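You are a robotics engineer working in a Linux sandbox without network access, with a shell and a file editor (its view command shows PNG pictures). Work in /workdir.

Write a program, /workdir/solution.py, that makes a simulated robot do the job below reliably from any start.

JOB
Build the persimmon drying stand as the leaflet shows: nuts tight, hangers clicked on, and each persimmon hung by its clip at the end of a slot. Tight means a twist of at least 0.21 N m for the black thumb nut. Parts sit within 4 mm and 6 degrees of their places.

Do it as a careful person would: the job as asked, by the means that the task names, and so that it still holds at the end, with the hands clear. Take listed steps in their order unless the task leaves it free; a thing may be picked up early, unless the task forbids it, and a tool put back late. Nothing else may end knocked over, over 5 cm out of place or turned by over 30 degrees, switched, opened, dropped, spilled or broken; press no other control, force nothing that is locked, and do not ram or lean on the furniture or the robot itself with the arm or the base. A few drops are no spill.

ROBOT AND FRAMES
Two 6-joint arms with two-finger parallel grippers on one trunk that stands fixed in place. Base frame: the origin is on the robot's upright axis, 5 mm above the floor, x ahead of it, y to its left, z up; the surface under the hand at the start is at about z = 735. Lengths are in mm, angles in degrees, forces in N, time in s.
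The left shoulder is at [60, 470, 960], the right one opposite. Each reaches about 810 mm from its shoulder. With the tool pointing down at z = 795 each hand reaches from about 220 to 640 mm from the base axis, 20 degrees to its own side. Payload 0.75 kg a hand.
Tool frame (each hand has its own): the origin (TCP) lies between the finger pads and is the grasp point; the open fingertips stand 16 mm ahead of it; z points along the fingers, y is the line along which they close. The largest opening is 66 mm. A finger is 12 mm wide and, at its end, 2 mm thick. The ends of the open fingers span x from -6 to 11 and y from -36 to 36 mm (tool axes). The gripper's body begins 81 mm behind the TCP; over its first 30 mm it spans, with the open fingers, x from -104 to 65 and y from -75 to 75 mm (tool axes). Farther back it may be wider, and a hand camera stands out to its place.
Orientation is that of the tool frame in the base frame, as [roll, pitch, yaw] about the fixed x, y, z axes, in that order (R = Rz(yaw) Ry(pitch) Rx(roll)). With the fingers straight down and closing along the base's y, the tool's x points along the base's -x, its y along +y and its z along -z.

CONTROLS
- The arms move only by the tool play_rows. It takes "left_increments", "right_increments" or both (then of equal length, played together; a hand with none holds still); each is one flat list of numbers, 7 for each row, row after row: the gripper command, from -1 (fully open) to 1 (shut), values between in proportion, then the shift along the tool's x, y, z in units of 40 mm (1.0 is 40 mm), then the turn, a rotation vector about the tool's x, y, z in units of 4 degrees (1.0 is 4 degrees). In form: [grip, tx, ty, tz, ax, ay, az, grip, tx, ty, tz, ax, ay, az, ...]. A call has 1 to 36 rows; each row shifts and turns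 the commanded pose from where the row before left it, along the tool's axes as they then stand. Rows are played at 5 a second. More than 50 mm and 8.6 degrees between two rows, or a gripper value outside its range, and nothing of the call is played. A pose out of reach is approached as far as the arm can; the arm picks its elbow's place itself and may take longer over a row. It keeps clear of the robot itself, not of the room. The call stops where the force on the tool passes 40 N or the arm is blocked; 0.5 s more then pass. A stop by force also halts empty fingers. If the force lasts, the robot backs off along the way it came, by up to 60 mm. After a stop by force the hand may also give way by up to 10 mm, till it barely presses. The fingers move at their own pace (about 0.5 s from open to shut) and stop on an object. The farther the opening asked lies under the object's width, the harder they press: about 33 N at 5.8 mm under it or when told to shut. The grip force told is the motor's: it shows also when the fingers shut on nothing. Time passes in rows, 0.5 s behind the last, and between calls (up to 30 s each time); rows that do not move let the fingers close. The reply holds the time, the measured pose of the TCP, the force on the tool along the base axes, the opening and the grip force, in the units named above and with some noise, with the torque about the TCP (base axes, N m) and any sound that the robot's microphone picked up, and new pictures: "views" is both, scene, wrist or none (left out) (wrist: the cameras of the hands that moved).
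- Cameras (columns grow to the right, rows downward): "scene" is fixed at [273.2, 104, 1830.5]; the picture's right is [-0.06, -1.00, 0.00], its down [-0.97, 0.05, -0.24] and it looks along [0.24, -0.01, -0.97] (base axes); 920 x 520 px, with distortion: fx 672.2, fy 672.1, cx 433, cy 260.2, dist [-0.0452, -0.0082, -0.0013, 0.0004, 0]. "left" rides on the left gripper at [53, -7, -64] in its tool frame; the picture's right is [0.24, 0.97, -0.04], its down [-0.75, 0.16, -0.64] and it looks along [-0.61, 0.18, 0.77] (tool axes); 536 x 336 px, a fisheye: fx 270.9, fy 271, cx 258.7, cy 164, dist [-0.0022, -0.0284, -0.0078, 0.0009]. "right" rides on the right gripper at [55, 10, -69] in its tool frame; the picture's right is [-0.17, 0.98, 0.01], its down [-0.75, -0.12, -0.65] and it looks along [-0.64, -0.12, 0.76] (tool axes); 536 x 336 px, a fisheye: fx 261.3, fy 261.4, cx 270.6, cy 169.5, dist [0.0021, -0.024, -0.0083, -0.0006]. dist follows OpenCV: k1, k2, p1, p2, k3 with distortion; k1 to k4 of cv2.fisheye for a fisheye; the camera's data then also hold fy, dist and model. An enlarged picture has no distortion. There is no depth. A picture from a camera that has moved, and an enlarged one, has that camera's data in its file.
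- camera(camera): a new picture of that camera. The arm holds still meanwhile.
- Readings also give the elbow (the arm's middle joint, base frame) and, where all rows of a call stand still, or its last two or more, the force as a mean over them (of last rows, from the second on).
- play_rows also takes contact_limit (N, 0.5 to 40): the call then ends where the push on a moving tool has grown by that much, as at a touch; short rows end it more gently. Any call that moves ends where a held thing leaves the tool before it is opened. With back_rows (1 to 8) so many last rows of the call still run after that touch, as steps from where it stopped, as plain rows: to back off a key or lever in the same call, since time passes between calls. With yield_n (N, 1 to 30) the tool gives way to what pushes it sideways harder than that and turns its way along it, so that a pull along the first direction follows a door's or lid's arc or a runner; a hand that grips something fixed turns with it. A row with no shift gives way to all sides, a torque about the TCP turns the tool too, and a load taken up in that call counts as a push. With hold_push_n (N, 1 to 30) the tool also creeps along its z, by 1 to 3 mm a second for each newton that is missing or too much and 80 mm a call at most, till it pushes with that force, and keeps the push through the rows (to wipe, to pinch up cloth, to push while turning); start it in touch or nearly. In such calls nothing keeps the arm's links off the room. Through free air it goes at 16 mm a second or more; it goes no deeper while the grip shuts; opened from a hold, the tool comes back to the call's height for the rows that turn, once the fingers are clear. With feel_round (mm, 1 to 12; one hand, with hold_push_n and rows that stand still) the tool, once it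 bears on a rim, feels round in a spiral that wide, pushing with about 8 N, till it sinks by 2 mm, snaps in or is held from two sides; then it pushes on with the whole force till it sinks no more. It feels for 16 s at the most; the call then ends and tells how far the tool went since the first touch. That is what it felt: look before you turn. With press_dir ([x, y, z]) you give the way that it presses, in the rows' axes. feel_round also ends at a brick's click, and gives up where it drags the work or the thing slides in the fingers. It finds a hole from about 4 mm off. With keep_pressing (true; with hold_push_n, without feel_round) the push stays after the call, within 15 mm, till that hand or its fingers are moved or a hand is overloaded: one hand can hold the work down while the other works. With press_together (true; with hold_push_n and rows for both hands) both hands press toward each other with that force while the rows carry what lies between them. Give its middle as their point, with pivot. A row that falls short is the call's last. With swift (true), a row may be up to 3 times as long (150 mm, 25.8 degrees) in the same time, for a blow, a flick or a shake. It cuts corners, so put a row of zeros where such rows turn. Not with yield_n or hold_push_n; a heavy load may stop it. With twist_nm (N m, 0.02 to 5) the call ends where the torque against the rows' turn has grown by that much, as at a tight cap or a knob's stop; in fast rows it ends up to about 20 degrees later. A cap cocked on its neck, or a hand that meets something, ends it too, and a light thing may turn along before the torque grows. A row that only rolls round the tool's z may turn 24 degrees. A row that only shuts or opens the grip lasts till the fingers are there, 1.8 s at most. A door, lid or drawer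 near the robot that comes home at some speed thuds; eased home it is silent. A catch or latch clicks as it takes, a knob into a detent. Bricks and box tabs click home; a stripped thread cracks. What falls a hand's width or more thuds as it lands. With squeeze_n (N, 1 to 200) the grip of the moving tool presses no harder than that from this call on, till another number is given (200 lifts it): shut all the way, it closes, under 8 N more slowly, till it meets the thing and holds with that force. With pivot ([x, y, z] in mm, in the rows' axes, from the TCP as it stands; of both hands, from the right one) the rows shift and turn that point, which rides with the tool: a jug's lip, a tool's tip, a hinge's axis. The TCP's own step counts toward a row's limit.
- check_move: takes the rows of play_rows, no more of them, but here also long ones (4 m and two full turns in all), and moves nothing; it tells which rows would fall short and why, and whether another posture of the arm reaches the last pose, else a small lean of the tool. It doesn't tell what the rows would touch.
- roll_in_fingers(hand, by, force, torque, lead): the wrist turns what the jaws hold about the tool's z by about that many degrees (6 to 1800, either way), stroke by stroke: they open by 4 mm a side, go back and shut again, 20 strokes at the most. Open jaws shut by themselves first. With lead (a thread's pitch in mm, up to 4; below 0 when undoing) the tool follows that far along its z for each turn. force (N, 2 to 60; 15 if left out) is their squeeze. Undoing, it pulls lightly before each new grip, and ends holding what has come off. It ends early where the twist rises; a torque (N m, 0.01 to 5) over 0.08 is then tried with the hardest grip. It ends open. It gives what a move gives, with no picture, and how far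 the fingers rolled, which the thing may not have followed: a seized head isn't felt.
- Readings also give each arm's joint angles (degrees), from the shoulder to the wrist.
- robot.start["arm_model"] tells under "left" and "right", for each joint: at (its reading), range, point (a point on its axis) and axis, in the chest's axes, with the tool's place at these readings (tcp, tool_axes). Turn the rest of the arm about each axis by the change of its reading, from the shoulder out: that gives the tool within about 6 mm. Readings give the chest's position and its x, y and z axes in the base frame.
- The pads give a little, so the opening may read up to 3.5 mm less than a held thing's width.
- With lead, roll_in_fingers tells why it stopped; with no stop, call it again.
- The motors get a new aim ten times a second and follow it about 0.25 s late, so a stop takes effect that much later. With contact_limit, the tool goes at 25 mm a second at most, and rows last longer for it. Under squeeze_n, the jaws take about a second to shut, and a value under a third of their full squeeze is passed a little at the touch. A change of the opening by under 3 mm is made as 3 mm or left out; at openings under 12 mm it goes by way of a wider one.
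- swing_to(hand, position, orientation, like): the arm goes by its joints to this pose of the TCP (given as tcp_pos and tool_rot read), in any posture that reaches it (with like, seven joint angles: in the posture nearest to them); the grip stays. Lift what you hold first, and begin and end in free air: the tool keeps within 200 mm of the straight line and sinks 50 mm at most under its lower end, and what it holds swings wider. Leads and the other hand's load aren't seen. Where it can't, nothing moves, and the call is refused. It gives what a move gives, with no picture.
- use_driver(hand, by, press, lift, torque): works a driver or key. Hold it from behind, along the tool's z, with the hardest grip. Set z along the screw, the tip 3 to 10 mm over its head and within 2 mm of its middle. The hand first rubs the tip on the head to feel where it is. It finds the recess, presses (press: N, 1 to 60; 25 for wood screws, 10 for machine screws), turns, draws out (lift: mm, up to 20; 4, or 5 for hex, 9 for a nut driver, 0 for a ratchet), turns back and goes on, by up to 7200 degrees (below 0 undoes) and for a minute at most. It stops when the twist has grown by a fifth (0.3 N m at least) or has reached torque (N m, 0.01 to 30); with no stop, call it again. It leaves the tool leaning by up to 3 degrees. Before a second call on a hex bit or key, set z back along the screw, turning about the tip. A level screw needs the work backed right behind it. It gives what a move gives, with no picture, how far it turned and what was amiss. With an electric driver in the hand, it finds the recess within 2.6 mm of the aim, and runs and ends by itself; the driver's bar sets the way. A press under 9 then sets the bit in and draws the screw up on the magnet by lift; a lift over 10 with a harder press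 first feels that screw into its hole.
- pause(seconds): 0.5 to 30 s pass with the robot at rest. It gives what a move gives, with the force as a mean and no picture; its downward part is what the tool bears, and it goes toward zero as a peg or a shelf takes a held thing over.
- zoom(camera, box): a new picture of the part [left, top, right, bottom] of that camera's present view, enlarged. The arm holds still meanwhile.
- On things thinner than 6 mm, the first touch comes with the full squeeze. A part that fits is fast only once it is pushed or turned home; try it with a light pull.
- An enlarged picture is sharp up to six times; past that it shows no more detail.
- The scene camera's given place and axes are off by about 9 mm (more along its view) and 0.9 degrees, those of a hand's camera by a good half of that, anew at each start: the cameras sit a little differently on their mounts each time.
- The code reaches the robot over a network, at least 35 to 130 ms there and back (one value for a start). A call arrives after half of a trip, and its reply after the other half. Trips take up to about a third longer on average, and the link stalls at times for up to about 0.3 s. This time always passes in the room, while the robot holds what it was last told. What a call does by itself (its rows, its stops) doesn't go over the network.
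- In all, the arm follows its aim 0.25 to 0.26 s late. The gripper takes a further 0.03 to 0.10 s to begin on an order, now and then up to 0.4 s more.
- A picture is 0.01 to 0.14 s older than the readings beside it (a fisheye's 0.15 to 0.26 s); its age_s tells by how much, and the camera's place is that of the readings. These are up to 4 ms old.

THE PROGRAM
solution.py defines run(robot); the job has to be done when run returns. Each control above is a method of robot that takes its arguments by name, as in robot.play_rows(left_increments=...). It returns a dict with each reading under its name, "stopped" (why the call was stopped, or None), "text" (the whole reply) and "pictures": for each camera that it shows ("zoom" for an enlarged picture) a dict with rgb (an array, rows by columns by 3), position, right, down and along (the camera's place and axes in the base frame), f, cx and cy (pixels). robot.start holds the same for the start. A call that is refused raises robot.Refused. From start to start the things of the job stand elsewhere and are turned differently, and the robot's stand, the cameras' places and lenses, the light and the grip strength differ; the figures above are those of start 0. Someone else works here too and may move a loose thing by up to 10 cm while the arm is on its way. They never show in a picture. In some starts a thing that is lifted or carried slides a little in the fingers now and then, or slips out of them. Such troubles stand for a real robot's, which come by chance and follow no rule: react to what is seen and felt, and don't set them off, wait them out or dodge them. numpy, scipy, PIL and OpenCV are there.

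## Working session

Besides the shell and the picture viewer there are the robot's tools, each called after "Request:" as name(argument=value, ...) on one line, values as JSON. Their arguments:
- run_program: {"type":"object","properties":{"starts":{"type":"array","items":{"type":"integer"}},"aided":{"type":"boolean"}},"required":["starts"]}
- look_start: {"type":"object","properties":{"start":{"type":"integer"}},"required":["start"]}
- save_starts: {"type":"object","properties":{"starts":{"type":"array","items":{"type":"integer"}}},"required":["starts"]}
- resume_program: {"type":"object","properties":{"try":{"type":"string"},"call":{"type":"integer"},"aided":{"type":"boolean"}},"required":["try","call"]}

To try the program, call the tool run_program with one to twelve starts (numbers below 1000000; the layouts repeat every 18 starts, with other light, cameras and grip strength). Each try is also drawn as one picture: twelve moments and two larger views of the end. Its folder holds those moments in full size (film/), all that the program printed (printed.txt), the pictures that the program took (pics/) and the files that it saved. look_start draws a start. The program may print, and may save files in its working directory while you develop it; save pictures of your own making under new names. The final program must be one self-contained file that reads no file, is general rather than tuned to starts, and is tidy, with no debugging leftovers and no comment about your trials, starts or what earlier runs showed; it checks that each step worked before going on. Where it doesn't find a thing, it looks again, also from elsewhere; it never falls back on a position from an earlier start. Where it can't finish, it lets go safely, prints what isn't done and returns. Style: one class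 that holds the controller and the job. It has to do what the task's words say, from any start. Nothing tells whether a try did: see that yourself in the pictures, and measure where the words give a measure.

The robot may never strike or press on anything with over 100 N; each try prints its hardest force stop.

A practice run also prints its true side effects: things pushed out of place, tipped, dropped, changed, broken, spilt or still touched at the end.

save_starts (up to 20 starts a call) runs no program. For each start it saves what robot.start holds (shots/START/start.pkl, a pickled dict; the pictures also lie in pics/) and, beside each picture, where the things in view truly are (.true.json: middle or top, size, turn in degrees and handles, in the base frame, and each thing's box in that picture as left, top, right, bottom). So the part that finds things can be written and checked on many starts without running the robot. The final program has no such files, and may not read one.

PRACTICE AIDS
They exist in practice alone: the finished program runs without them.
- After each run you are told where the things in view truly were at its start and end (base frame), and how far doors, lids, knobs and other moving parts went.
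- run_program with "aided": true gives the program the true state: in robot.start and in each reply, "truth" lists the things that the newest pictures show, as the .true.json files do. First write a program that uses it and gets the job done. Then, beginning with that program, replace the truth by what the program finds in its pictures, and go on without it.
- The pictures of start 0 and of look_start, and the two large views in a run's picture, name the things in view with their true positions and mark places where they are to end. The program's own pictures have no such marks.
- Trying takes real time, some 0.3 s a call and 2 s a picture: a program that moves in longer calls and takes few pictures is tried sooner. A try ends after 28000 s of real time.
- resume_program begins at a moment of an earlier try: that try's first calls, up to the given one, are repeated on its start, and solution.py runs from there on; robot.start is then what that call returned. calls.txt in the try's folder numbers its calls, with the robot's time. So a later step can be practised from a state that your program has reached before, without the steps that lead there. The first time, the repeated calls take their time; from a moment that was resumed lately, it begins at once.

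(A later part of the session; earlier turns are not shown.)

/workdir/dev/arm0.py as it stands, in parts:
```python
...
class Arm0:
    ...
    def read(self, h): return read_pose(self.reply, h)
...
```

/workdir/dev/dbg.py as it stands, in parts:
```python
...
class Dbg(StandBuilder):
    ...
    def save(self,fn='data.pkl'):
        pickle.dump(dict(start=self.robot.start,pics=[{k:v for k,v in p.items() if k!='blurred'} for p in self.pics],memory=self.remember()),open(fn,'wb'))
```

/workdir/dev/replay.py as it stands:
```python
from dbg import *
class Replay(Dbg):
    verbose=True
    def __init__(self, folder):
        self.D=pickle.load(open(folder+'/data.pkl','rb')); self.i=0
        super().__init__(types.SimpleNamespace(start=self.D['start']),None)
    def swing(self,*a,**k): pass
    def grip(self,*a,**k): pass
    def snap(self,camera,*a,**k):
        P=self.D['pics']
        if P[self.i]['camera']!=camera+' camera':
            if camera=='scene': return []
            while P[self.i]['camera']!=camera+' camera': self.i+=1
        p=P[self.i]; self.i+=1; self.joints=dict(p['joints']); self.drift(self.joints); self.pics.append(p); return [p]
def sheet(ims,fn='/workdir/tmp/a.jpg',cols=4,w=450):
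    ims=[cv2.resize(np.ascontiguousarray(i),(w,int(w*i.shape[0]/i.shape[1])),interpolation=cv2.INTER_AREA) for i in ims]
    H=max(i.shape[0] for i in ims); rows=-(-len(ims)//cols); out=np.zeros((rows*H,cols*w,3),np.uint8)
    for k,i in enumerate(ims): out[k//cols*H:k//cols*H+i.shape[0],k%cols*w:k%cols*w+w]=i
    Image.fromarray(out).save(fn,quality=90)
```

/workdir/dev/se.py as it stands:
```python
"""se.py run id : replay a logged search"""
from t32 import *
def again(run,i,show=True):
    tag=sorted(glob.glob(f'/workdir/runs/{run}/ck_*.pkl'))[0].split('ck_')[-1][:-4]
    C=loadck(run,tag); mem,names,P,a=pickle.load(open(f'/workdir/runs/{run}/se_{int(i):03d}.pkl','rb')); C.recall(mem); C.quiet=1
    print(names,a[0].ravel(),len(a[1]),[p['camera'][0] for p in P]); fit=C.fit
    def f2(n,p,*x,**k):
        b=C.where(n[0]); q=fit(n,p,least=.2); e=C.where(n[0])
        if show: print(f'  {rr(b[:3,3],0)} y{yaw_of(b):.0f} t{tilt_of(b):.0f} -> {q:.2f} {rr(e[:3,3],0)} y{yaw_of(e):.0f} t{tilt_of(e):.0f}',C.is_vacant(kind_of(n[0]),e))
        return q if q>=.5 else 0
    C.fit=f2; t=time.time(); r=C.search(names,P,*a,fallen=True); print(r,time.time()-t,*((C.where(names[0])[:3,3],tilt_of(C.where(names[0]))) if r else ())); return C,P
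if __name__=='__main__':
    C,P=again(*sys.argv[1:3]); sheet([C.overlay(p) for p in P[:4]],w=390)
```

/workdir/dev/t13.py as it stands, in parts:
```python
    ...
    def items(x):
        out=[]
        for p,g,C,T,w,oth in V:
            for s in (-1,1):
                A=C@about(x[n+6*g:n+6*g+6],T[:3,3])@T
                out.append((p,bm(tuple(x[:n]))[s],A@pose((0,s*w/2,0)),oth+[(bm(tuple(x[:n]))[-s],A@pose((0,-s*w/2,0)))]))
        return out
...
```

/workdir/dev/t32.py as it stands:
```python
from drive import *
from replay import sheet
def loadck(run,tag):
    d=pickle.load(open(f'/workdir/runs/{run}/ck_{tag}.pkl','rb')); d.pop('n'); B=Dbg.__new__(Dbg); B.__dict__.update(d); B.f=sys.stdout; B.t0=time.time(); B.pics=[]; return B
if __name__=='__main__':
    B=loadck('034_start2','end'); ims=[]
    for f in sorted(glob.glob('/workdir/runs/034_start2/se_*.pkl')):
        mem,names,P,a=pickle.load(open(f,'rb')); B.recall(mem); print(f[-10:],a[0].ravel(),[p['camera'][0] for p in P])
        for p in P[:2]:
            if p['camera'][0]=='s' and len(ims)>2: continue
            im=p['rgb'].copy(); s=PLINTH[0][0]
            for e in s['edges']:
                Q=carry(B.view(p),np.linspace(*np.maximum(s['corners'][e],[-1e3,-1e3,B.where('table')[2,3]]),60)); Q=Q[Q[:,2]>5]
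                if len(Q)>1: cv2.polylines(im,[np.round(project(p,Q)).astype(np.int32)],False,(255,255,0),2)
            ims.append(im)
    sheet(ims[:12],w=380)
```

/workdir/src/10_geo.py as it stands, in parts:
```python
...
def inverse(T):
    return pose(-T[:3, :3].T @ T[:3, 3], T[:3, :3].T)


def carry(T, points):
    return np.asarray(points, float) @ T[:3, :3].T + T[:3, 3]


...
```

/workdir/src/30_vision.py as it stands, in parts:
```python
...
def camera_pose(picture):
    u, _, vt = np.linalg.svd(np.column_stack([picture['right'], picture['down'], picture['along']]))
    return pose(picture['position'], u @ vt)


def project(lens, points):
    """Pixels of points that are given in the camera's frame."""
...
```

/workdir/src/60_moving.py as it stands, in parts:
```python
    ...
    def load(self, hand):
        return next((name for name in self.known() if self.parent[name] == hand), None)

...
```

Request:
run_program(starts=[8,12,14,10], aided=true)

```text
start 8: the program ran to its end; ended at 1674 s after 882 calls; force stops 0; side effects: none; picture: runs/041_start8/film.png
truly, at the start (base frame, mm): drying stand sole middle [613.0, 58.0, 757.0], turned -77.0 degrees; notched beam middle [465.0, 51.0, 755.0], turned -86.0 degrees; stand post middle [525.0, -193.0, 829.0], turned 90.0 degrees; stand post middle [591.0, -193.0, 829.0], turned 90.0 degrees; peeled persimmon middle [367.0, 201.0, 782.0], turned -89.0 degrees; peeled persimmon middle [469.0, 284.0, 782.0], turned -97.0 degrees; peeled persimmon middle [554.0, 310.0, 782.0], turned -102.0 degrees; peeled persimmon middle [409.0, 386.0, 782.0], turned -95.0 degrees; peeled persimmon middle [510.0, 371.0, 782.0], turned -70.0 degrees; peeled persimmon middle [653.0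, 403.0, 782.0], turned -83.0 degrees; black thumb nut middle [406.0, -109.0, 752.0], turned -85.0 degrees; black thumb nut middle [376.0, -206.0, 752.0], turned -74.0 degrees; green fruit hanger middle [480.0, -364.0, 760.0], turned -36.0 degrees; green fruit hanger middle [583.0, -324.0, 760.0], turned -8.0 degrees; green fruit hanger middle [704.0, -310.0, 760.0], turned 35.0 degrees; post block middle [558.0, -193.0, 757.0], turned -90.0 degrees
truly, at the end (base frame, mm): drying stand sole middle [349.0, -6.0, 757.0], turned -89.0 degrees; notched beam middle [429.0, -457.0, 755.0], turned -36.0 degrees; stand post middle [196.0, -295.0, 757.0], turned -114.0 degrees; stand post middle [590.0, -193.0, 829.0], turned 90.0 degrees; peeled persimmon middle [308.0, 287.0, 782.0], turned -19.0 degrees; peeled persimmon middle [469.0, 284.0, 782.0], turned -97.0 degrees; peeled persimmon middle [554.0, 310.0, 782.0], turned -102.0 degrees; peeled persimmon middle [409.0, 386.0, 782.0], turned -95.0 degrees; peeled persimmon middle [510.0, 371.0, 782.0], turned -70.0 degrees; peeled persimmon middle [653.0, 403.0, 782.0], turned -83.0 degrees; black thumb nut middle [524.0, 167.0, 752.0], turned -30.0 degrees; black thumb nut middle [404.0, -289.0, 752.0], turned 178.0 degrees; green fruit hanger middle [356.0, 503.0, 760.0], turned 126.0 degrees; green fruit hanger middle [583.0, -324.0, 760.0], turned -8.0 degrees; green fruit hanger middle [704.0, -310.0, 760.0], turned 35.0 degrees; post block middle [558.0, -193.0, 757.0], turned -90.0 degrees
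act: sabotage
act: sabotage
act: sabotage
act: the post 2 cannot be moved
act: sabotage
act: sabotage
act: sabotage
act: the arm was stopped: stopped in row 7 (left hand): the held thing left the tool; the commanded pose is now the measured one
act: no nut can be brought to its place

start 12: the program ran to its end; ended at 1262 s after 659 calls; force stops 0; side effects: ps post is still touched; picture: runs/041_start12/film.png
truly, at the start (base frame, mm): drying stand sole middle [610.0, 43.0, 753.0], turned -88.0 degrees; notched beam middle [486.0, 31.0, 751.0], turned -92.0 degrees; stand post middle [548.0, -174.0, 820.0], turned 71.0 degrees; stand post middle [606.0, -192.0, 820.0], turned 165.0 degrees; peeled persimmon middle [353.0, 296.0, 777.0], turned -80.0 degrees; peeled persimmon middle [442.0, 317.0, 777.0], turned -109.0 degrees; peeled persimmon middle [572.0, 313.0, 777.0], turned -61.0 degrees; peeled persimmon middle [360.0, 406.0, 777.0], turned -80.0 degrees; peeled persimmon middle [647.0, 309.0, 777.0], turned -95.0 degrees; peeled persimmon middle [543.0, 399.0, 777.0], turned -88.0 degrees; black thumb nut middle [490.0, -166.0, 749.0], turned -68.0 degrees; black thumb nut middle [447.0, -188.0, 749.0], turned -60.0 degrees; green fruit hanger middle [351.0, -211.0, 757.0], turned 17.0 degrees; green fruit hanger middle [538.0, -344.0, 757.0], turned -5.0 degrees; green fruit hanger middle [606.0, -343.0, 757.0], turned 12.0 degrees; post block middle [577.0, -183.0, 753.0], turned -107.0 degrees
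truly, at the end (base frame, mm): drying stand sole middle [347.0, 26.0, 753.0], turned -90.0 degrees; notched beam middle [617.0, 504.0, 751.0], turned -35.0 degrees; stand post middle [97.0, -304.0, 845.0], turned -61.0 degrees; stand post middle [605.0, -192.0, 820.0], turned 165.0 degrees; peeled persimmon middle [259.0, 311.0, 777.0], turned -38.0 degrees; peeled persimmon middle [442.0, 317.0, 777.0], turned -109.0 degrees; peeled persimmon middle [572.0, 313.0, 777.0], turned -61.0 degrees; peeled persimmon middle [360.0, 406.0, 777.0], turned -80.0 degrees; peeled persimmon middle [647.0, 309.0, 777.0], turned -95.0 degrees; peeled persimmon middle [543.0, 399.0, 777.0], turned -88.0 degrees; black thumb nut middle [523.0, 192.0, 749.0], turned 1.0 degrees; black thumb nut middle [310.0, -239.0, 749.0], turned -72.0 degrees; green fruit hanger middle [381.0, -337.0, 757.0], turned 126.0 degrees; green fruit hanger middle [538.0, -344.0, 757.0], turned -5.0 degrees; green fruit hanger middle [606.0, -343.0, 757.0], turned 12.0 degrees
act: the persimmon 6 is not where it was
act: sabotage
act: sabotage
act: sabotage
act: the post 2 cannot be moved
act: sabotage
act: sabotage
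act: the fingers did not close on the hanger 3
act: the hanger 3 is not where it was
act: sabotage

start 14: the program ran to its end; ended at 2757 s after 1348 calls; force stops 0; side effects: ps hanger is still touched; picture: runs/041_start14/film.png
truly, at the start (base frame, mm): drying stand sole middle [529.0, 162.0, 757.0], turned -80.0 degrees; notched beam middle [401.0, 111.0, 755.0], turned -76.0 degrees; stand post middle [546.0, -66.0, 830.0], turned 101.0 degrees; stand post middle [611.0, -53.0, 830.0], turned 101.0 degrees; peeled persimmon middle [336.0, 349.0, 783.0], turned -76.0 degrees; peeled persimmon middle [421.0, 370.0, 783.0], turned -81.0 degrees; peeled persimmon middle [559.0, 394.0, 783.0], turned -83.0 degrees; peeled persimmon middle [250.0, 386.0, 783.0], turned -77.0 degrees; peeled persimmon middle [391.0, 460.0, 783.0], turned -85.0 degrees; peeled persimmon middle [637.0, 482.0, 783.0], turned -84.0 degrees; black thumb nut middle [455.0, -112.0, 752.0], turned -28.0 degrees; black thumb nut middle [352.0, -115.0, 752.0], turned -59.0 degrees; green fruit hanger middle [452.0, -284.0, 760.0], turned -26.0 degrees; green fruit hanger middle [572.0, -229.0, 760.0], turned 20.0 degrees; green fruit hanger middle [643.0, -248.0, 760.0], turned 28.0 degrees; post block middle [579.0, -60.0, 757.0], turned -79.0 degrees
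truly, at the end (base frame, mm): drying stand sole middle [351.0, 30.0, 757.0], turned -90.0 degrees; notched beam middle [289.0, 29.0, 782.0], turned -89.0 degrees; stand post middle [351.0, -308.0, 757.0], turned -76.0 degrees; stand post middle [612.0, -53.0, 830.0], turned 101.0 degrees; peeled persimmon middle [305.0, 435.0, 783.0], turned -77.0 degrees; peeled persimmon middle [503.0, 505.0, 783.0], turned -95.0 degrees; peeled persimmon middle [559.0, 394.0, 783.0], turned -83.0 degrees; peeled persimmon middle [382.0, 312.0, 783.0], turned -9.0 degrees; peeled persimmon middle [391.0, 460.0, 783.0], turned -85.0 degrees; peeled persimmon middle [637.0, 482.0, 783.0], turned -84.0 degrees; black thumb nut middle [476.0, 48.0, 752.0], turned -1.0 degrees; black thumb nut middle [363.0, -222.0, 752.0], turned -175.0 degrees; green fruit hanger middle [160.0, -199.0, 850.0], turned 160.0 degrees; green fruit hanger middle [635.0, -126.0, 758.0], turned -63.0 degrees; green fruit hanger middle [642.0, -246.0, 760.0], turned 28.0 degrees; post block middle [579.0, -59.0, 757.0], turned -79.0 degrees
act: the fingers did not close on the persimmon 1
act: the sole or the beam did not follow the fingers
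act: sabotage
act: sabotage
act: sabotage
act: no nut can be brought to its place
act: sabotage
act: the post 2 cannot be moved
act: sabotage
act: sabotage
act: the hanger 3 cannot be moved
act: sabotage

start 10: the program ran to its end; ended at 1277 s after 778 calls; force stops 1, the hardest at 49 N; side effects: ps beam is still touched; picture: runs/041_start10/film.png
truly, at the start (base frame, mm): drying stand sole middle [566.0, 6.0, 748.0], turned -80.0 degrees; notched beam middle [409.0, 13.0, 746.0], turned -80.0 degrees; stand post middle [648.0, -217.0, 819.0], turned -88.0 degrees; stand post middle [713.0, -212.0, 819.0], turned 95.0 degrees; peeled persimmon middle [324.0, 104.0, 773.0], turned -95.0 degrees; peeled persimmon middle [417.0, 264.0, 773.0], turned -71.0 degrees; peeled persimmon middle [565.0, 269.0, 773.0], turned -70.0 degrees; peeled persimmon middle [416.0, 397.0, 773.0], turned -75.0 degrees; peeled persimmon middle [480.0, 333.0, 773.0], turned -72.0 degrees; peeled persimmon middle [573.0, 357.0, 773.0], turned -61.0 degrees; black thumb nut middle [344.0, -126.0, 743.0], turned -120.0 degrees; black thumb nut middle [431.0, -230.0, 743.0], turned -99.0 degrees; green fruit hanger middle [418.0, -352.0, 751.0], turned -13.0 degrees; green fruit hanger middle [572.0, -331.0, 751.0], turned -1.0 degrees; green fruit hanger middle [697.0, -377.0, 751.0], turned 28.0 degrees
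truly, at the end (base frame, mm): drying stand sole middle [345.0, -1.0, 748.0], turned -89.0 degrees; notched beam middle [271.0, -230.0, 865.0], turned 2.0 degrees; stand post middle [529.0, -85.0, 748.0], turned -180.0 degrees; stand post middle [712.0, -212.0, 819.0], turned 94.0 degrees; peeled persimmon middle [308.0, 294.0, 773.0], turned -103.0 degrees; peeled persimmon middle [210.0, -46.0, 763.0], turned -95.0 degrees; peeled persimmon middle [565.0, 269.0, 773.0], turned -70.0 degrees; peeled persimmon middle [416.0, 397.0, 773.0], turned -75.0 degrees; peeled persimmon middle [480.0, 333.0, 773.0], turned -72.0 degrees; peeled persimmon middle [573.0, 357.0, 773.0], turned -61.0 degrees; black thumb nut middle [469.0, 128.0, 743.0], turned -89.0 degrees; black thumb nut middle [482.0, -232.0, 743.0], turned -143.0 degrees; green fruit hanger middle [388.0, -379.0, 751.0], turned 127.0 degrees; green fruit hanger middle [572.0, -331.0, 751.0], turned -1.0 degrees; green fruit hanger middle [697.0, -377.0, 751.0], turned 28.0 degrees; post block middle [680.0, -215.0, 748.0], turned -86.0 degrees
act: the nut 2 is not where it was
act: sabotage
act: the persimmon 5 cannot be moved
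act: the persimmon 5 cannot be moved
act: the persimmon 5 cannot be moved
act: the persimmon 5 cannot be moved
act: the persimmon 5 cannot be moved
act: the persimmon 5 cannot be moved
act: sabotage
act: sabotage
act: the nut 2 cannot be moved
act: the nut 2 cannot be moved
act: the nut 2 cannot be moved
act: the nut 2 cannot be moved
act: the nut 2 cannot be moved
act: the nut 2 cannot be moved
act: sabotage
act: sabotage
act: sabotage
act: sabotage
act: the arm was stopped: stopped in row 10 (right hand): the force on the tool passed its limit at 49 N (the readings are from after the stop); the commanded pose is now the measured one
act: the beam cannot be moved
```

```bash
cd /workdir; tools/sum 041 | grep -v sabotage
```

```text
== 041_start10 last: CK sole  [1220  1277]
130 TROUBLE lay_out the nut 2 is not where it was
151 FOUND nut 2 [346.6 -35.1 733.1] 0.0 [-3.4 -6.1 -1.8 -0.7 0.0]
413 DROP persimmon 5 [259 -56 842]
436 FOUND persimmon 5 [244.5 -52.1 763.6] 88.79 [-3.9 -1.6 1.4 0.0 -1.2]
436 TROUBLE bring the persimmon 5 cannot be moved
472 TROUBLE bring the persimmon 5 cannot be moved
478 TROUBLE bring the persimmon 5 cannot be moved
484 TROUBLE bring the persimmon 5 cannot be moved
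489 TROUBLE bring the persimmon 5 cannot be moved
494 TROUBLE bring the persimmon 5 cannot be moved
500 RESULT persimmon False 5 64 [-4.0 -1.8 3.5 0.0 -1.2]
520 DROP hanger 1 [404 -194 889]
544 FOUND hanger 1 [347.7 -237.7 755.0] 113.44 [-7.6 -5.8 0.5 -1.2 -1.6]
615 RESULT hanger True 0 71 [-66.7 296.5 143.3 27.0 -89.5]
651 DROP nut 2 [475 67 862]
676 FOUND nut 2 [467.8 120.4 752.3] 179.97 [-1.2 -7.6 1.1 -15.9 -0.0]
676 TROUBLE bring the nut 2 cannot be moved
695 TROUBLE bring the nut 2 cannot be moved
700 TROUBLE bring the nut 2 cannot be moved
704 TROUBLE bring the nut 2 cannot be moved
709 TROUBLE bring the nut 2 cannot be moved
714 TROUBLE bring the nut 2 cannot be moved
719 RESULT nut False 5 42 [-1.3 -7.6 0.6 -12.1 -0.0]
744 DROP post 2 [479 -178 828]
768 FOUND post 2 [490.8 -222.5 749.0] 90.0 [-7.3 -8.9 1.0 -1.2 -0.0]
813 RESULT post True 0 45 [-160.7 131.3 77.3 -7.1 -89.8]
855 DROP persimmon 1 [281 253 809]
880 FOUND persimmon 1 [280.7 252.2 736.0] 0.03 [0.7 -4.8 1.7 0.0 0.0]
919 RESULT persimmon True 0 39 [13.6 113.6 123.9 0.0 -89.5]
954 DROP hanger 1 [430 -196 880]
978 FOUND hanger 1 [349.7 -224.0 736.8] 0.07 [-7.3 -6.0 2.1 -0.8 0.1]
1021 RESULT hanger True 0 43 [-13.6 284.7 134.4 -19.0 0.6]
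1053 DROP nut 1 [431 -234 835]
1077 FOUND nut 1 [420.0 -188.4 753.5] 179.93 [-18.9 42.6 -35.6 -6.7 179.9]
1222 RESULT nut True 0 146 [-66.3 109.3 144.3 15.0 -0.4]
1256 RESULT beam True 0 2 [58.5 -2.3 125.2 -0.6 0.3]
1266 TROUBLE put_aside  row 10 (right hand): the force on the tool passed its limit at 49 N (the readings are from after the stop)
1277 LOAD beam False [0.0 0.0 0.0] tilt 5.85 [-5.2 -3.0 -21.2 -2.6 -16.2]
1277 TROUBLE recover the beam cannot be moved
== 041_start12 last: CK sole  [1194  1262]
314 TROUBLE bring the persimmon 6 is not where it was
336 FOUND persimmon 6 [430.8 239.1 740.0] 0.01 [-0.2 -0.9 -0.8 0.0 0.0]
372 RESULT persimmon True 0 36 [-199.8 -145.0 71.5 0.0 -0.8]
410 DROP hanger 3 [365 -147 873]
435 FOUND hanger 3 [355.9 -217.5 758.2] 114.47 [-2.0 -0.5 -2.1 -0.3 -0.5]
511 RESULT hanger True 0 76 [-38.0 293.9 127.9 -70.7 -89.8]
549 DROP nut 1 [359 -111 907]
577 FOUND nut 1 [358.6 -111.1 764.9] 0.01 [-1.4 0.9 -0.5 -0.6 0.0]
609 RESULT nut True 0 32 [-14.4 10.8 112.5 2.2 0.1]
645 DROP post 2 [531 -164 825]
658 LOAD post 2 True [-1.8 -0.2 0.1] tilt 1.71 [-2.3 -0.3 -0.3 -1.0 -0.3]
670 RESULT post True 0 6 [-186.0 60.0 -41.4 17.9 -0.8]
670 TROUBLE put_aside the post 2 cannot be moved
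681 LOAD post 2 True [0.3 0.0 -0.1] tilt 0.19 [-1.5 0.9 -0.7 -0.9 0.2]
696 DROP post 2 [164 -251 925]
776 FOUND post 2 [532.4 -191.2 756.6] 89.62 [-21.0 -15.5 -63.0 -2.4 89.6]
808 RESULT persimmon True 0 32 [-50.3 -190.5 73.4 0.0 -0.7]
844 DROP hanger 3 [428 -152 876]
909 FOUND hanger 3 [449.9 -77.4 746.0] 15.93 [0.1 0.1 1.7 -1.3 -148.1]
938 TROUBLE bring the fingers did not close on the hanger 3
961 FOUND hanger 3 [459.9 -78.3 776.4] 164.06 [-0.3 -0.3 2.7 -0.5 0.1]
1019 TROUBLE bring the hanger 3 is not where it was
1045 FOUND hanger 3 [424.2 -280.2 763.5] 113.87 [-2.5 -0.4 3.3 -0.3 -1.1]
1117 RESULT hanger True 2 208 [-36.6 477.4 130.8 76.1 -89.3]
1156 DROP nut 2 [398 117 909]
1181 FOUND nut 2 [397.0 118.5 769.3] 0.05 [0.0 1.5 3.9 0.3 0.0]
1210 RESULT nut True 0 29 [-51.5 38.7 114.9 5.9 0.2]
1244 RESULT beam True 0 2 [58.2 -0.1 117.1 0.1 -0.9]
== 041_start14 last: CK sole  [2400  2757]
244 TROUBLE lay_out the fingers did not close on the persimmon 1
266 FOUND persimmon 1 [303.5 434.3 742.6] 0.02 [-1.6 -0.7 -1.0 0.0 0.0]
369 TROUBLE lay_out the sole or the beam did not follow the fingers
556 DROP persimmon 2 [260 247 863]
581 FOUND persimmon 2 [259.9 245.6 742.5] 0.01 [-1.1 -1.4 -1.1 0.0 0.0]
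622 RESULT persimmon True 0 41 [-30.8 -143.3 76.8 0.0 -0.8]
658 DROP hanger 1 [580 -221 866]
856 FOUND hanger 1 NOT
886 RESULT hanger True 0 30 [-283.4 229.6 176.9 -26.3 -114.9]
924 DROP nut 2 [351 -124 922]
1123 FOUND hanger 1 NOT
1140 FOUND nut 2 [359.0 -99.0 786.3] 179.99 [-0.0 -0.0 -1.0 1.4 -0.0]
1285 TROUBLE bring no nut can be brought to its place
1488 FOUND hanger 1 NOT
1521 RESULT nut True 1 381 [-123.6 -158.1 186.8 -16.2 0.3]
1556 DROP post 2 [545 -66 825]
1570 LOAD post 2 True [-0.7 0.3 0.0] tilt 0.32 [-1.1 -0.5 0.5 0.2 0.3]
1677 FOUND hanger 1 NOT
1687 RESULT post True 0 10 [-194.4 -43.3 -16.1 -10.1 0.3]
1687 TROUBLE put_aside the post 2 cannot be moved
1697 LOAD post 2 True [0.3 0.2 0.4] tilt 0.67 [-0.4 -0.3 -0.5 0.5 -0.3]
1804 FOUND hanger 1 NOT
1810 DROP post 2 [190 -199 907]
2052 FOUND post 2 NOT
2244 FOUND hanger 1 NOT
2260 FOUND nut 2 [363.1 -222.4 743.4] 0.0 [0.1 -0.4 -0.3 0.1 0.0]
2291 RESULT persimmon True 0 31 [-151.6 -206.9 79.6 0.0 0.3]
2329 DROP hanger 3 [430 -37 889]
2375 FOUND post 2 [336.9 -250.6 757.2] 90.01 [-0.2 0.2 0.2 -0.4 0.0]
2572 FOUND hanger 1 NOT
2585 FOUND hanger 3 [442.6 -30.5 762.1] 26.69 [-0.3 0.9 -1.0 -0.0 -0.3]
2619 RESULT hanger True 0 33 [-101.8 134.2 117.9 -17.3 -25.3]
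2619 TROUBLE put_aside the hanger 3 cannot be moved
2631 LOAD hanger 3 True [0.1 -0.2 0.0] tilt 1.41 [-1.3 0.3 -0.3 0.7 0.4]
2708 FOUND hanger 1 NOT
2716 DROP hanger 3 [153 -226 1013]
2757 ENDED watchdog
== 041_start8 last: CK sole  [1554  1674]
377 DROP persimmon 1 [234 80 860]
402 FOUND persimmon 1 [233.9 78.6 743.4] 0.01 [-0.1 0.6 0.5 0.0 0.0]
447 RESULT persimmon True 0 45 [-5.3 -10.9 79.1 0.0 0.1]
484 DROP hanger 1 [373 40 920]
508 FOUND hanger 1 [365.5 57.8 770.3] 5.21 [-0.1 2.3 -2.2 0.3 0.2]
542 RESULT hanger True 0 35 [-22.0 14.4 106.5 -12.0 -4.9]
587 RESULT nut True 0 2 [-25.1 62.3 147.7 -13.8 0.2]
621 DROP post 2 [474 -165 822]
634 LOAD post 2 True [0.8 0.6 -0.4] tilt 0.74 [-0.1 2.6 7.8 -1.8 -0.3]
646 RESULT post True 0 7 [-121.6 23.4 -13.9 -28.3 -0.9]
646 TROUBLE put_aside the post 2 cannot be moved
657 LOAD post 2 True [-0.2 0.6 -4.4] tilt 0.61 [-0.2 1.0 0.5 0.3 0.6]
668 DROP post 2 [192 -214 910]
887 FOUND post 2 NOT
914 RESULT persimmon True 0 28 [-77.6 -218.6 77.6 0.0 -0.4]
942 DROP hanger 1 [358 504 796]
1168 FOUND post 2 NOT
1177 FOUND hanger 1 [358.1 503.5 743.6] 0.01 [-0.9 0.5 0.1 -0.0 0.0]
1215 RESULT hanger True 0 38 [-12.8 -433.8 138.1 -36.9 0.2]
1260 DROP nut 2 [439 98 894]
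1285 FOUND post 2 [219.2 -240.3 756.6] 90.01 [-1.5 1.8 -0.4 -1.0 0.0]
1306 FOUND nut 2 [462.2 95.0 758.9] 89.98 [-0.6 1.1 0.9 -0.1 -0.0]
1390 TROUBLE bring  row 7 (left hand): the held thing left the tool
1413 FOUND nut 2 [375.9 200.3 758.9] 89.98 [-0.6 0.4 0.9 -0.2 -0.0]
1525 TROUBLE bring no nut can be brought to its place
1623 RESULT nut True 2 317 [-132.0 -370.8 151.5 6.9 0.4]
1660 RESULT beam True 0 2 [61.3 4.4 125.3 -0.0 0.1]
```

```bash
cd /workdir/dev && cat > ses.py <<'EOF'
from t32 import *
run,name,x,y=sys.argv[1:5]; n=0
for f in sorted(glob.glob(f'/workdir/runs/{run}/se_*.pkl')):
    mem,names,P,a=pickle.load(open(f,'rb'))
    if names[0]==name and (a[0][0]-15<[float(x),float(y)]).all() and (a[0][1]>[float(x),float(y)]).all():
        print(f[-7:-4],end=' '); n+=1
        if n>3: break
EOF
python ses.py 041_start14 'hanger 1' 635 -126; echo; python ses.py 041_start8 'post 2' 196 -295; echo; i=$(python ses.py 041_start14 'hanger 1' 635 -126 | cut -d' ' -f1); python se.py 041_start14 $i | head -40
```

```text
125 127 132 175 
139 141 181 183 
['hanger 1'] [ 454.62 -346.4   704.62  -96.4 ] 5 ['r', 'l', 's', 's', 's', 's', 's']
  [580 -221 866] y110 t1 -> 0.00 [580 -221 866] y110 t1 False
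  [580 -221 866] y110 t1 -> 0.00 [580 -221 866] y110 t1 False
  [580 -221 854] y110 t1 -> 0.00 [580 -221 854] y110 t1 False
  [580 -221 854] y110 t1 -> 0.00 [580 -221 854] y110 t1 False
  [580 -221 842] y110 t1 -> 0.00 [580 -221 842] y110 t1 False
  [580 -221 842] y110 t1 -> 0.00 [580 -221 842] y110 t1 False
  [580 -221 830] y110 t1 -> 0.00 [580 -221 830] y110 t1 False
  [580 -221 830] y110 t1 -> 0.00 [580 -221 830] y110 t1 False
  [580 -221 818] y110 t1 -> 0.00 [580 -221 818] y110 t1 False
  [580 -221 818] y110 t1 -> 0.00 [580 -221 818] y110 t1 False
  [634 -114 757] y27 t90 -> 0.29 [632 -115 757] y27 t90 False
  [634 -114 757] y27 t90 -> 0.61 [629 -111 763] y27 t114 False
  [640 -146 757] y-153 t90 -> 0.21 [641 -150 757] y-153 t90 False
  [640 -146 757] y-153 t90 -> 0.34 [641 -141 750] y-153 t64 False
  [650 -136 757] y-153 t90 -> 0.21 [645 -143 757] y-153 t90 False
  [650 -136 757] y-153 t90 -> 0.35 [645 -139 749] y-153 t66 False
  [642 -120 743] y27 t0 -> 0.00 [642 -120 743] y27 t0 False
  [642 -120 743] y27 t0 -> 0.25 [634 -129 744] y27 t24 False
  [622 -130 776] y27 t180 -> 0.00 [622 -130 776] y27 t180 False
  [622 -130 776] y27 t180 -> 0.21 [628 -122 781] y29 t170 False
  [642 -120 776] y-153 t180 -> 0.00 [642 -120 776] y-153 t180 False
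  [642 -120 776] y-153 t180 -> 0.25 [628 -115 775] y-153 t150 False
  [644 -104 757] y27 t90 -> 0.20 [643 -106 757] y25 t90 False
  [644 -104 757] y27 t90 -> 0.61 [629 -111 762] y27 t114 False
  [622 -130 743] y27 t0 -> 0.00 [622 -130 743] y27 t0 False
  [622 -130 743] y27 t0 -> 0.00 [622 -130 743] y27 t0 False
  [630 -155 757] y-153 t90 -> 0.00 [630 -155 757] y-153 t90 False
  [630 -155 757] y-153 t90 -> 0.25 [624 -150 749] y-153 t66 False
  [669 -136 757] y-153 t90 -> 0.21 [666 -134 757] y-154 t90 False
  [669 -136 757] y-153 t90 -> 0.33 [666 -128 749] y-153 t67 False
  [661 -120 776] y18 t180 -> 0.00 [661 -120 776] y18 t180 False
  [661 -120 776] y18 t180 -> 0.00 [661 -120 776] y18 t180 False
  [626 -130 743] y27 t0 -> 0.00 [626 -130 743] y27 t0 False
  [626 -130 743] y27 t0 -> 0.25 [635 -128 744] y28 t22 False
  [626 -130 770] y27 t0 -> 0.00 [626 -130 770] y27 t0 False
  [626 -130 770] y27 t0 -> 0.00 [626 -130 770] y27 t0 False
  [637 -125 743] y27 t0 -> 0.00 [637 -125 743] y27 t0 False
  [637 -125 743] y27 t0 -> 0.24 [634 -129 744] y27 t25 False
  [637 -125 770] y27 t0 -> 0.00 [637 -125 770] y27 t0 False
```

View /workdir/tmp/a.jpg

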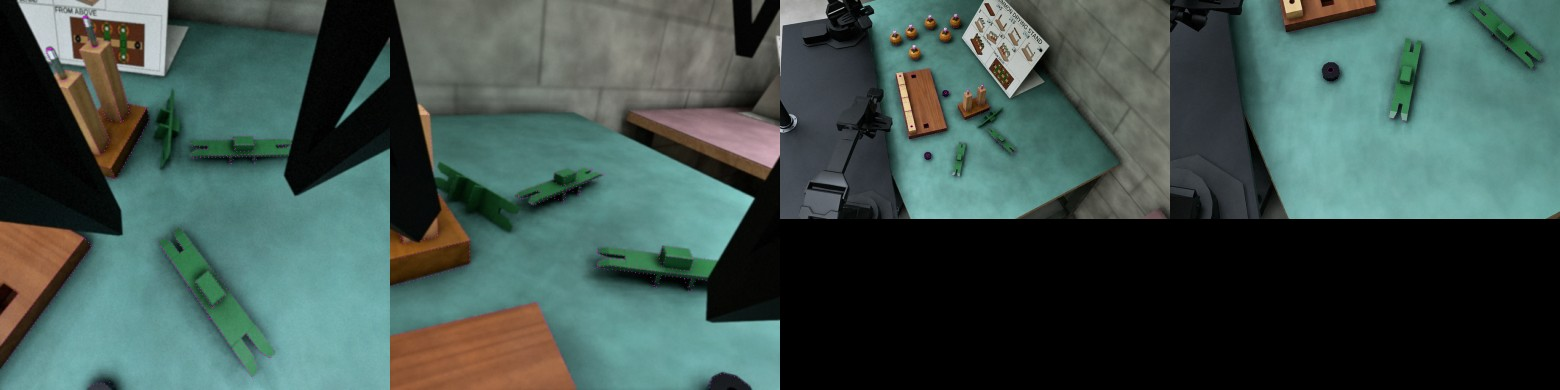

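```bash
cd /workdir/dev && cat > qs.py <<'EOF'
import re,glob,sys,numpy as np
Q={}
for f in [g for r in sys.argv[1:] for g in glob.glob(f'/workdir/runs/{r}*/log.txt')]:
    seen={}
    for n,i,q in re.findall(r'([a-z]+(?: \d)?)@([0-9lrs,]+):([0-9.]+)',open(f).read()): seen[n,i]=max(seen.get((n,i),0),float(q))
    for (n,i),q in seen.items(): Q.setdefault(n.split()[0],[]).append((q,f.split('/')[3]+':'+re.match(r'\d+',i).group()))
for k,v in Q.items():
    q=np.array([a for a,_ in v]); print(k,len(q),'zero',(q==0).sum(),np.percentile(q[q>0],[1,5,25,50]).round(2),[b for a,b in v if a==0][:6],[b for a,b in sorted(v) if a>0][:3])
EOF
python qs.py 038; python se.py 041_start8 139 | sort -t'>' -k2 -r | head -5;  python se.py 041_start8 141 | sort -t'>' -k2 -r | head -5
```

```text
nut 139 zero 4 [0.48 0.58 0.73 0.79] ['038_start13:62', '038_start13:117', '038_start17:34', '038_start17:34'] ['038_start1:34', '038_start13:117', '038_start1:64']
persimmon 306 zero 0 [0.66 0.72 0.78 0.81] [] ['038_start13:248', '038_start13:261', '038_start14:270']
beam 213 zero 2 [0.62 0.7  0.8  0.84] ['038_start13:49', '038_start17:137'] ['038_start1:91', '038_start3:102', '038_start11:160']
sole 95 zero 8 [0.77 0.79 0.84 0.88] ['038_start14:133', '038_start15:107', '038_start3:102', '038_start13:112', '038_start1:91', '038_start11:92'] ['038_start13:49', '038_start13:111', '038_start14:80']
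post 154 zero 35 [0.59 0.72 0.77 0.81] ['038_start14:131', '038_start14:132', '038_start14:133', '038_start14:140', '038_start15:106', '038_start15:106'] ['038_start11:100', '038_start14:131', '038_start3:105']
hanger 303 zero 0 [0.59 0.64 0.74 0.78] [] ['038_start11:177', '038_start1:216', '038_start11:167']
  [323 -149 783] y81 t90 -> 0.39 [309 -159 759] y91 t91 False
  [191 -214 792] y147 t0 -> 0.38 [208 -211 794] y135 t20 False
  [189 -213 792] y147 t0 -> 0.37 [208 -211 793] y136 t19 False
  [323 -169 783] y90 t90 -> 0.36 [320 -169 783] y91 t90 False
  [222 -211 756] y-27 t90 -> 0.36 [220 -213 757] y-24 t90 False
  [397 -146 783] y-72 t90 -> 0.54 [411 -157 761] y-89 t90 False
  [397 -164 783] y-90 t90 -> 0.39 [407 -158 761] y-89 t91 False
  [386 -155 783] y-81 t90 -> 0.37 [381 -160 783] y-89 t90 False
  [217 -202 756] y-117 t90 -> 0.37 [214 -201 760] y-106 t85 False
  [386 -155 783] y-81 t90 -> 0.33 [384 -158 761] y-89 t92 False
```

View /workdir/tmp/a.jpg

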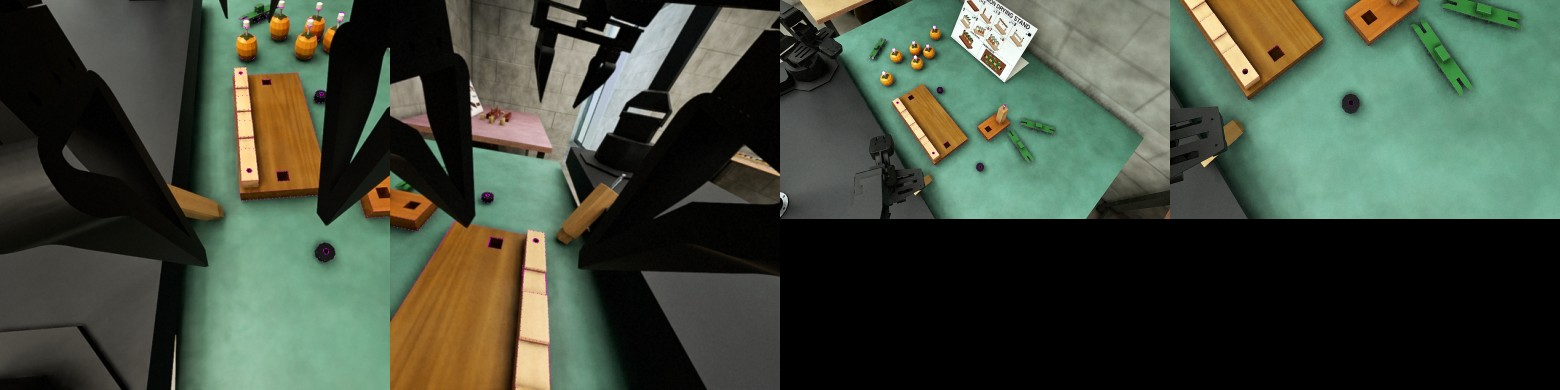

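```bash
cd /workdir && grep -E "GRASP|FOUND nut|TROUBLE" runs/041_start14/log.txt | sed -n '/FOUND nut 2 \[359/,/GRASP post/p' | tools/lg; grep -E "GRASP|FOUND nut|TROUBLE" runs/041_start8/log.txt | sed -n '/FOUND nut 2 \[462/,/GRASP beam/p' | tools/lg; grep -B7 "did not close on the persimmon" runs/041_start14/log.txt | tools/lg; grep -A22 "TOW left" runs/041_start14/log.txt | head -16 | cut -c14-100
```

```text
|1140 FOUND nut 2 [359.0 -99.0 786.3] 179.99 [-0.0 -0.0 -1.0 1.4 -0.0]
|1140 GRASP nut 2 right lean 140 w 29.36 [359 -99 786]
|1183 GRASP nut 2 right lean 105 w 29.36 [553 -275 758]
|1224 GRASP nut 2 right lean 100 w 29.36 [339 -231 757]
|1249 GRASP nut 2 right lean 50 w 29.36 [332 -230 758]
|1285 TROUBLE bring no nut can be brought to its place
|1488 GRASP nut 2 right lean 0 w 29.36 [524 -456 744]
|1536 GRASP post 2 right lean 20 w 26.78 [546 -65 770]
|1306 FOUND nut 2 [462.2 95.0 758.9] 89.98 [-0.6 1.1 0.9 -0.1 -0.0]
|1306 GRASP nut 2 left lean 95 w 29.36 [462 95 759]
|1347 GRASP nut 2 left lean 90 w 29.36 [380 206 758]
|1377 GRASP nut 2 left lean 110 w 29.36 [381 206 758]
|1390 TROUBLE bring the arm was stopped: stopped in row 7 (left hand): the held thing left the tool; the commanded pose is now the measured one
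|1413 FOUND nut 2 [375.9 200.3 758.9] 89.98 [-0.6 0.4 0.9 -0.2 -0.0]
|1413 GRASP nut 2 left lean 90 w 29.36 [376 200 759]
|1446 GRASP nut 2 left lean 90 w 29.36 [349 208 758]
|1469 GRASP nut 2 left lean 100 w 29.36 [374 207 758]
|1497 GRASP nut 2 left lean 85 w 29.36 [357 206 758]
|1525 TROUBLE bring no nut can be brought to its place
|1534 GRASP nut 2 left lean 105 w 29.36 [398 208 758]
|1568 GRASP nut 2 left lean 50 w 29.36 [391 220 758]
|1601 GRASP nut 2 left lean 0 w 29.36 [476 505 744]
|1635 GRASP beam right lean 15 w 28.84 [286 -6 769]
p 5@47l:0.84 0 |217 look p 5 d[0.3 -0.2 0.3]0.3 e[-2.5 -0.9 -1.2 0.0 0.8]
p 5@48l:0.80 0 |221 look p 5 d[0.0 0.1 0.1]0.1 e[-3.3 -1.0 -0.4 0.0 0.4]
|224 settle 1 [-1.3 -1.0 -4.8] [-0.1 -0.2 -1.1] 0.1
p 5@49l,50r,51s:0.85 0 |228 look p 5 d[0.0 -0.6 -0.7]0.6 e[-2.8 -1.2 -0.2 0.0 0.4]
|228 GRASP p 1 left lean 20 w 15.45 [334 348 743]
p 1@52l:0.88 |233 look p 1 d[-0.3 0.2 0.1]0.5 e[-2.1 -1.1 -0.9 0.0 0.2]
|238 settle 2 [-2.7 0.8 -6.0] [-0.0 -0.2 0.1] 0.17
|244 TROUBLE lay_out the fingers did not close on the p 1
TOW left 5.8 top 768.61
TOW right 46.02 top 768.61
    l [496.0 298.9 757.2] lag [-0.45 -2.02 -0.07 -0.28 0.18 0.07] F [4 0 -1] o 0.0 
    r [559.5 28.9 766.1] lag [1.53 1.75 1.18 1.29 0.21 0.14] F [12 2 18] o 0.0 
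    l [472.3 298.7 759.3] lag [-0.46 -1.69 0.69 -0.31 -0.20 0.02] F [13 -2 -0] o 0.0 
    r [524.7 26.7 769.1] lag [1.48 -0.49 0.70 0.87 0.44 0.00] F [13 8 6] o 0.0 
    l [471.3 298.8 759.1] lag [0.05 0.12 -0.28 -0.01 0.16 -0.05] F [-5 2 5] o 0.0 
    r [523.8 26.8 769.0] lag [-0.03 0.10 -0.20 -0.17 0.08 0.14] F [0 -0 4] o 0.0 
    l [472.1 297.4 828.9] lag [-0.08 -2.62 -0.52 -0.07 0.25 0.09] F [-1 1 -5] o 0.0 
    r [523.9 27.3 842.3] lag [-0.01 -3.05 -1.00 0.75 0.29 -1.08] F [1 0 -5] o 0.0 
73s:0.88 beam@71l,72r,73s:0.91 [ 436   369] look sole d[2.0 -2.1 -0.2]0.1 e[-1.4 0.6 -1
TROUBLE lay_out the sole or the beam did not follow the fingers
CK trouble177 177
refreshed
83s:0.87 [ 476   411] look sole d[0.1 0.0 -0.0]0.1 e[-1.2 0.5 -1.4 -0.0 0.1]
settle 1 [0.8 -0.1 -1.6] [0.6 -0.2 -0.1] 0.18
```

```bash
cd /workdir/dev && cat > t64.py <<'EOF'
from t32 import *
ims=[]
for s in range(18):
    st=pickle.load(open(f'/workdir/shots/{s}/start.pkl','rb')); p=st['pictures']['scene']
    xs,ys=np.meshgrid(np.arange(1000,100,-6.),np.arange(780,-780,-6.),indexing='ij')
    uv=project(p,carry(inverse(camera_pose(p)),np.stack([xs,ys,0*xs+738],-1))).astype(np.float32)
    im=cv2.remap(p['rgb'],uv,None,cv2.INTER_LINEAR)
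    cv2.rectangle(im,(int((780-540)/6),int((1000-780)/6)),(int((780+540)/6),int((1000-205)/6)),(255,255,0),1); cv2.putText(im,str(s),(3,14),0,.5,(255,255,0)); ims.append(im)
Image.fromarray(np.vstack([np.hstack(ims[i:i+6]) for i in(0,6,12)])).save('/workdir/tmp/a.jpg',quality=90)
EOF
python t64.py
```

```text
(no output)
```

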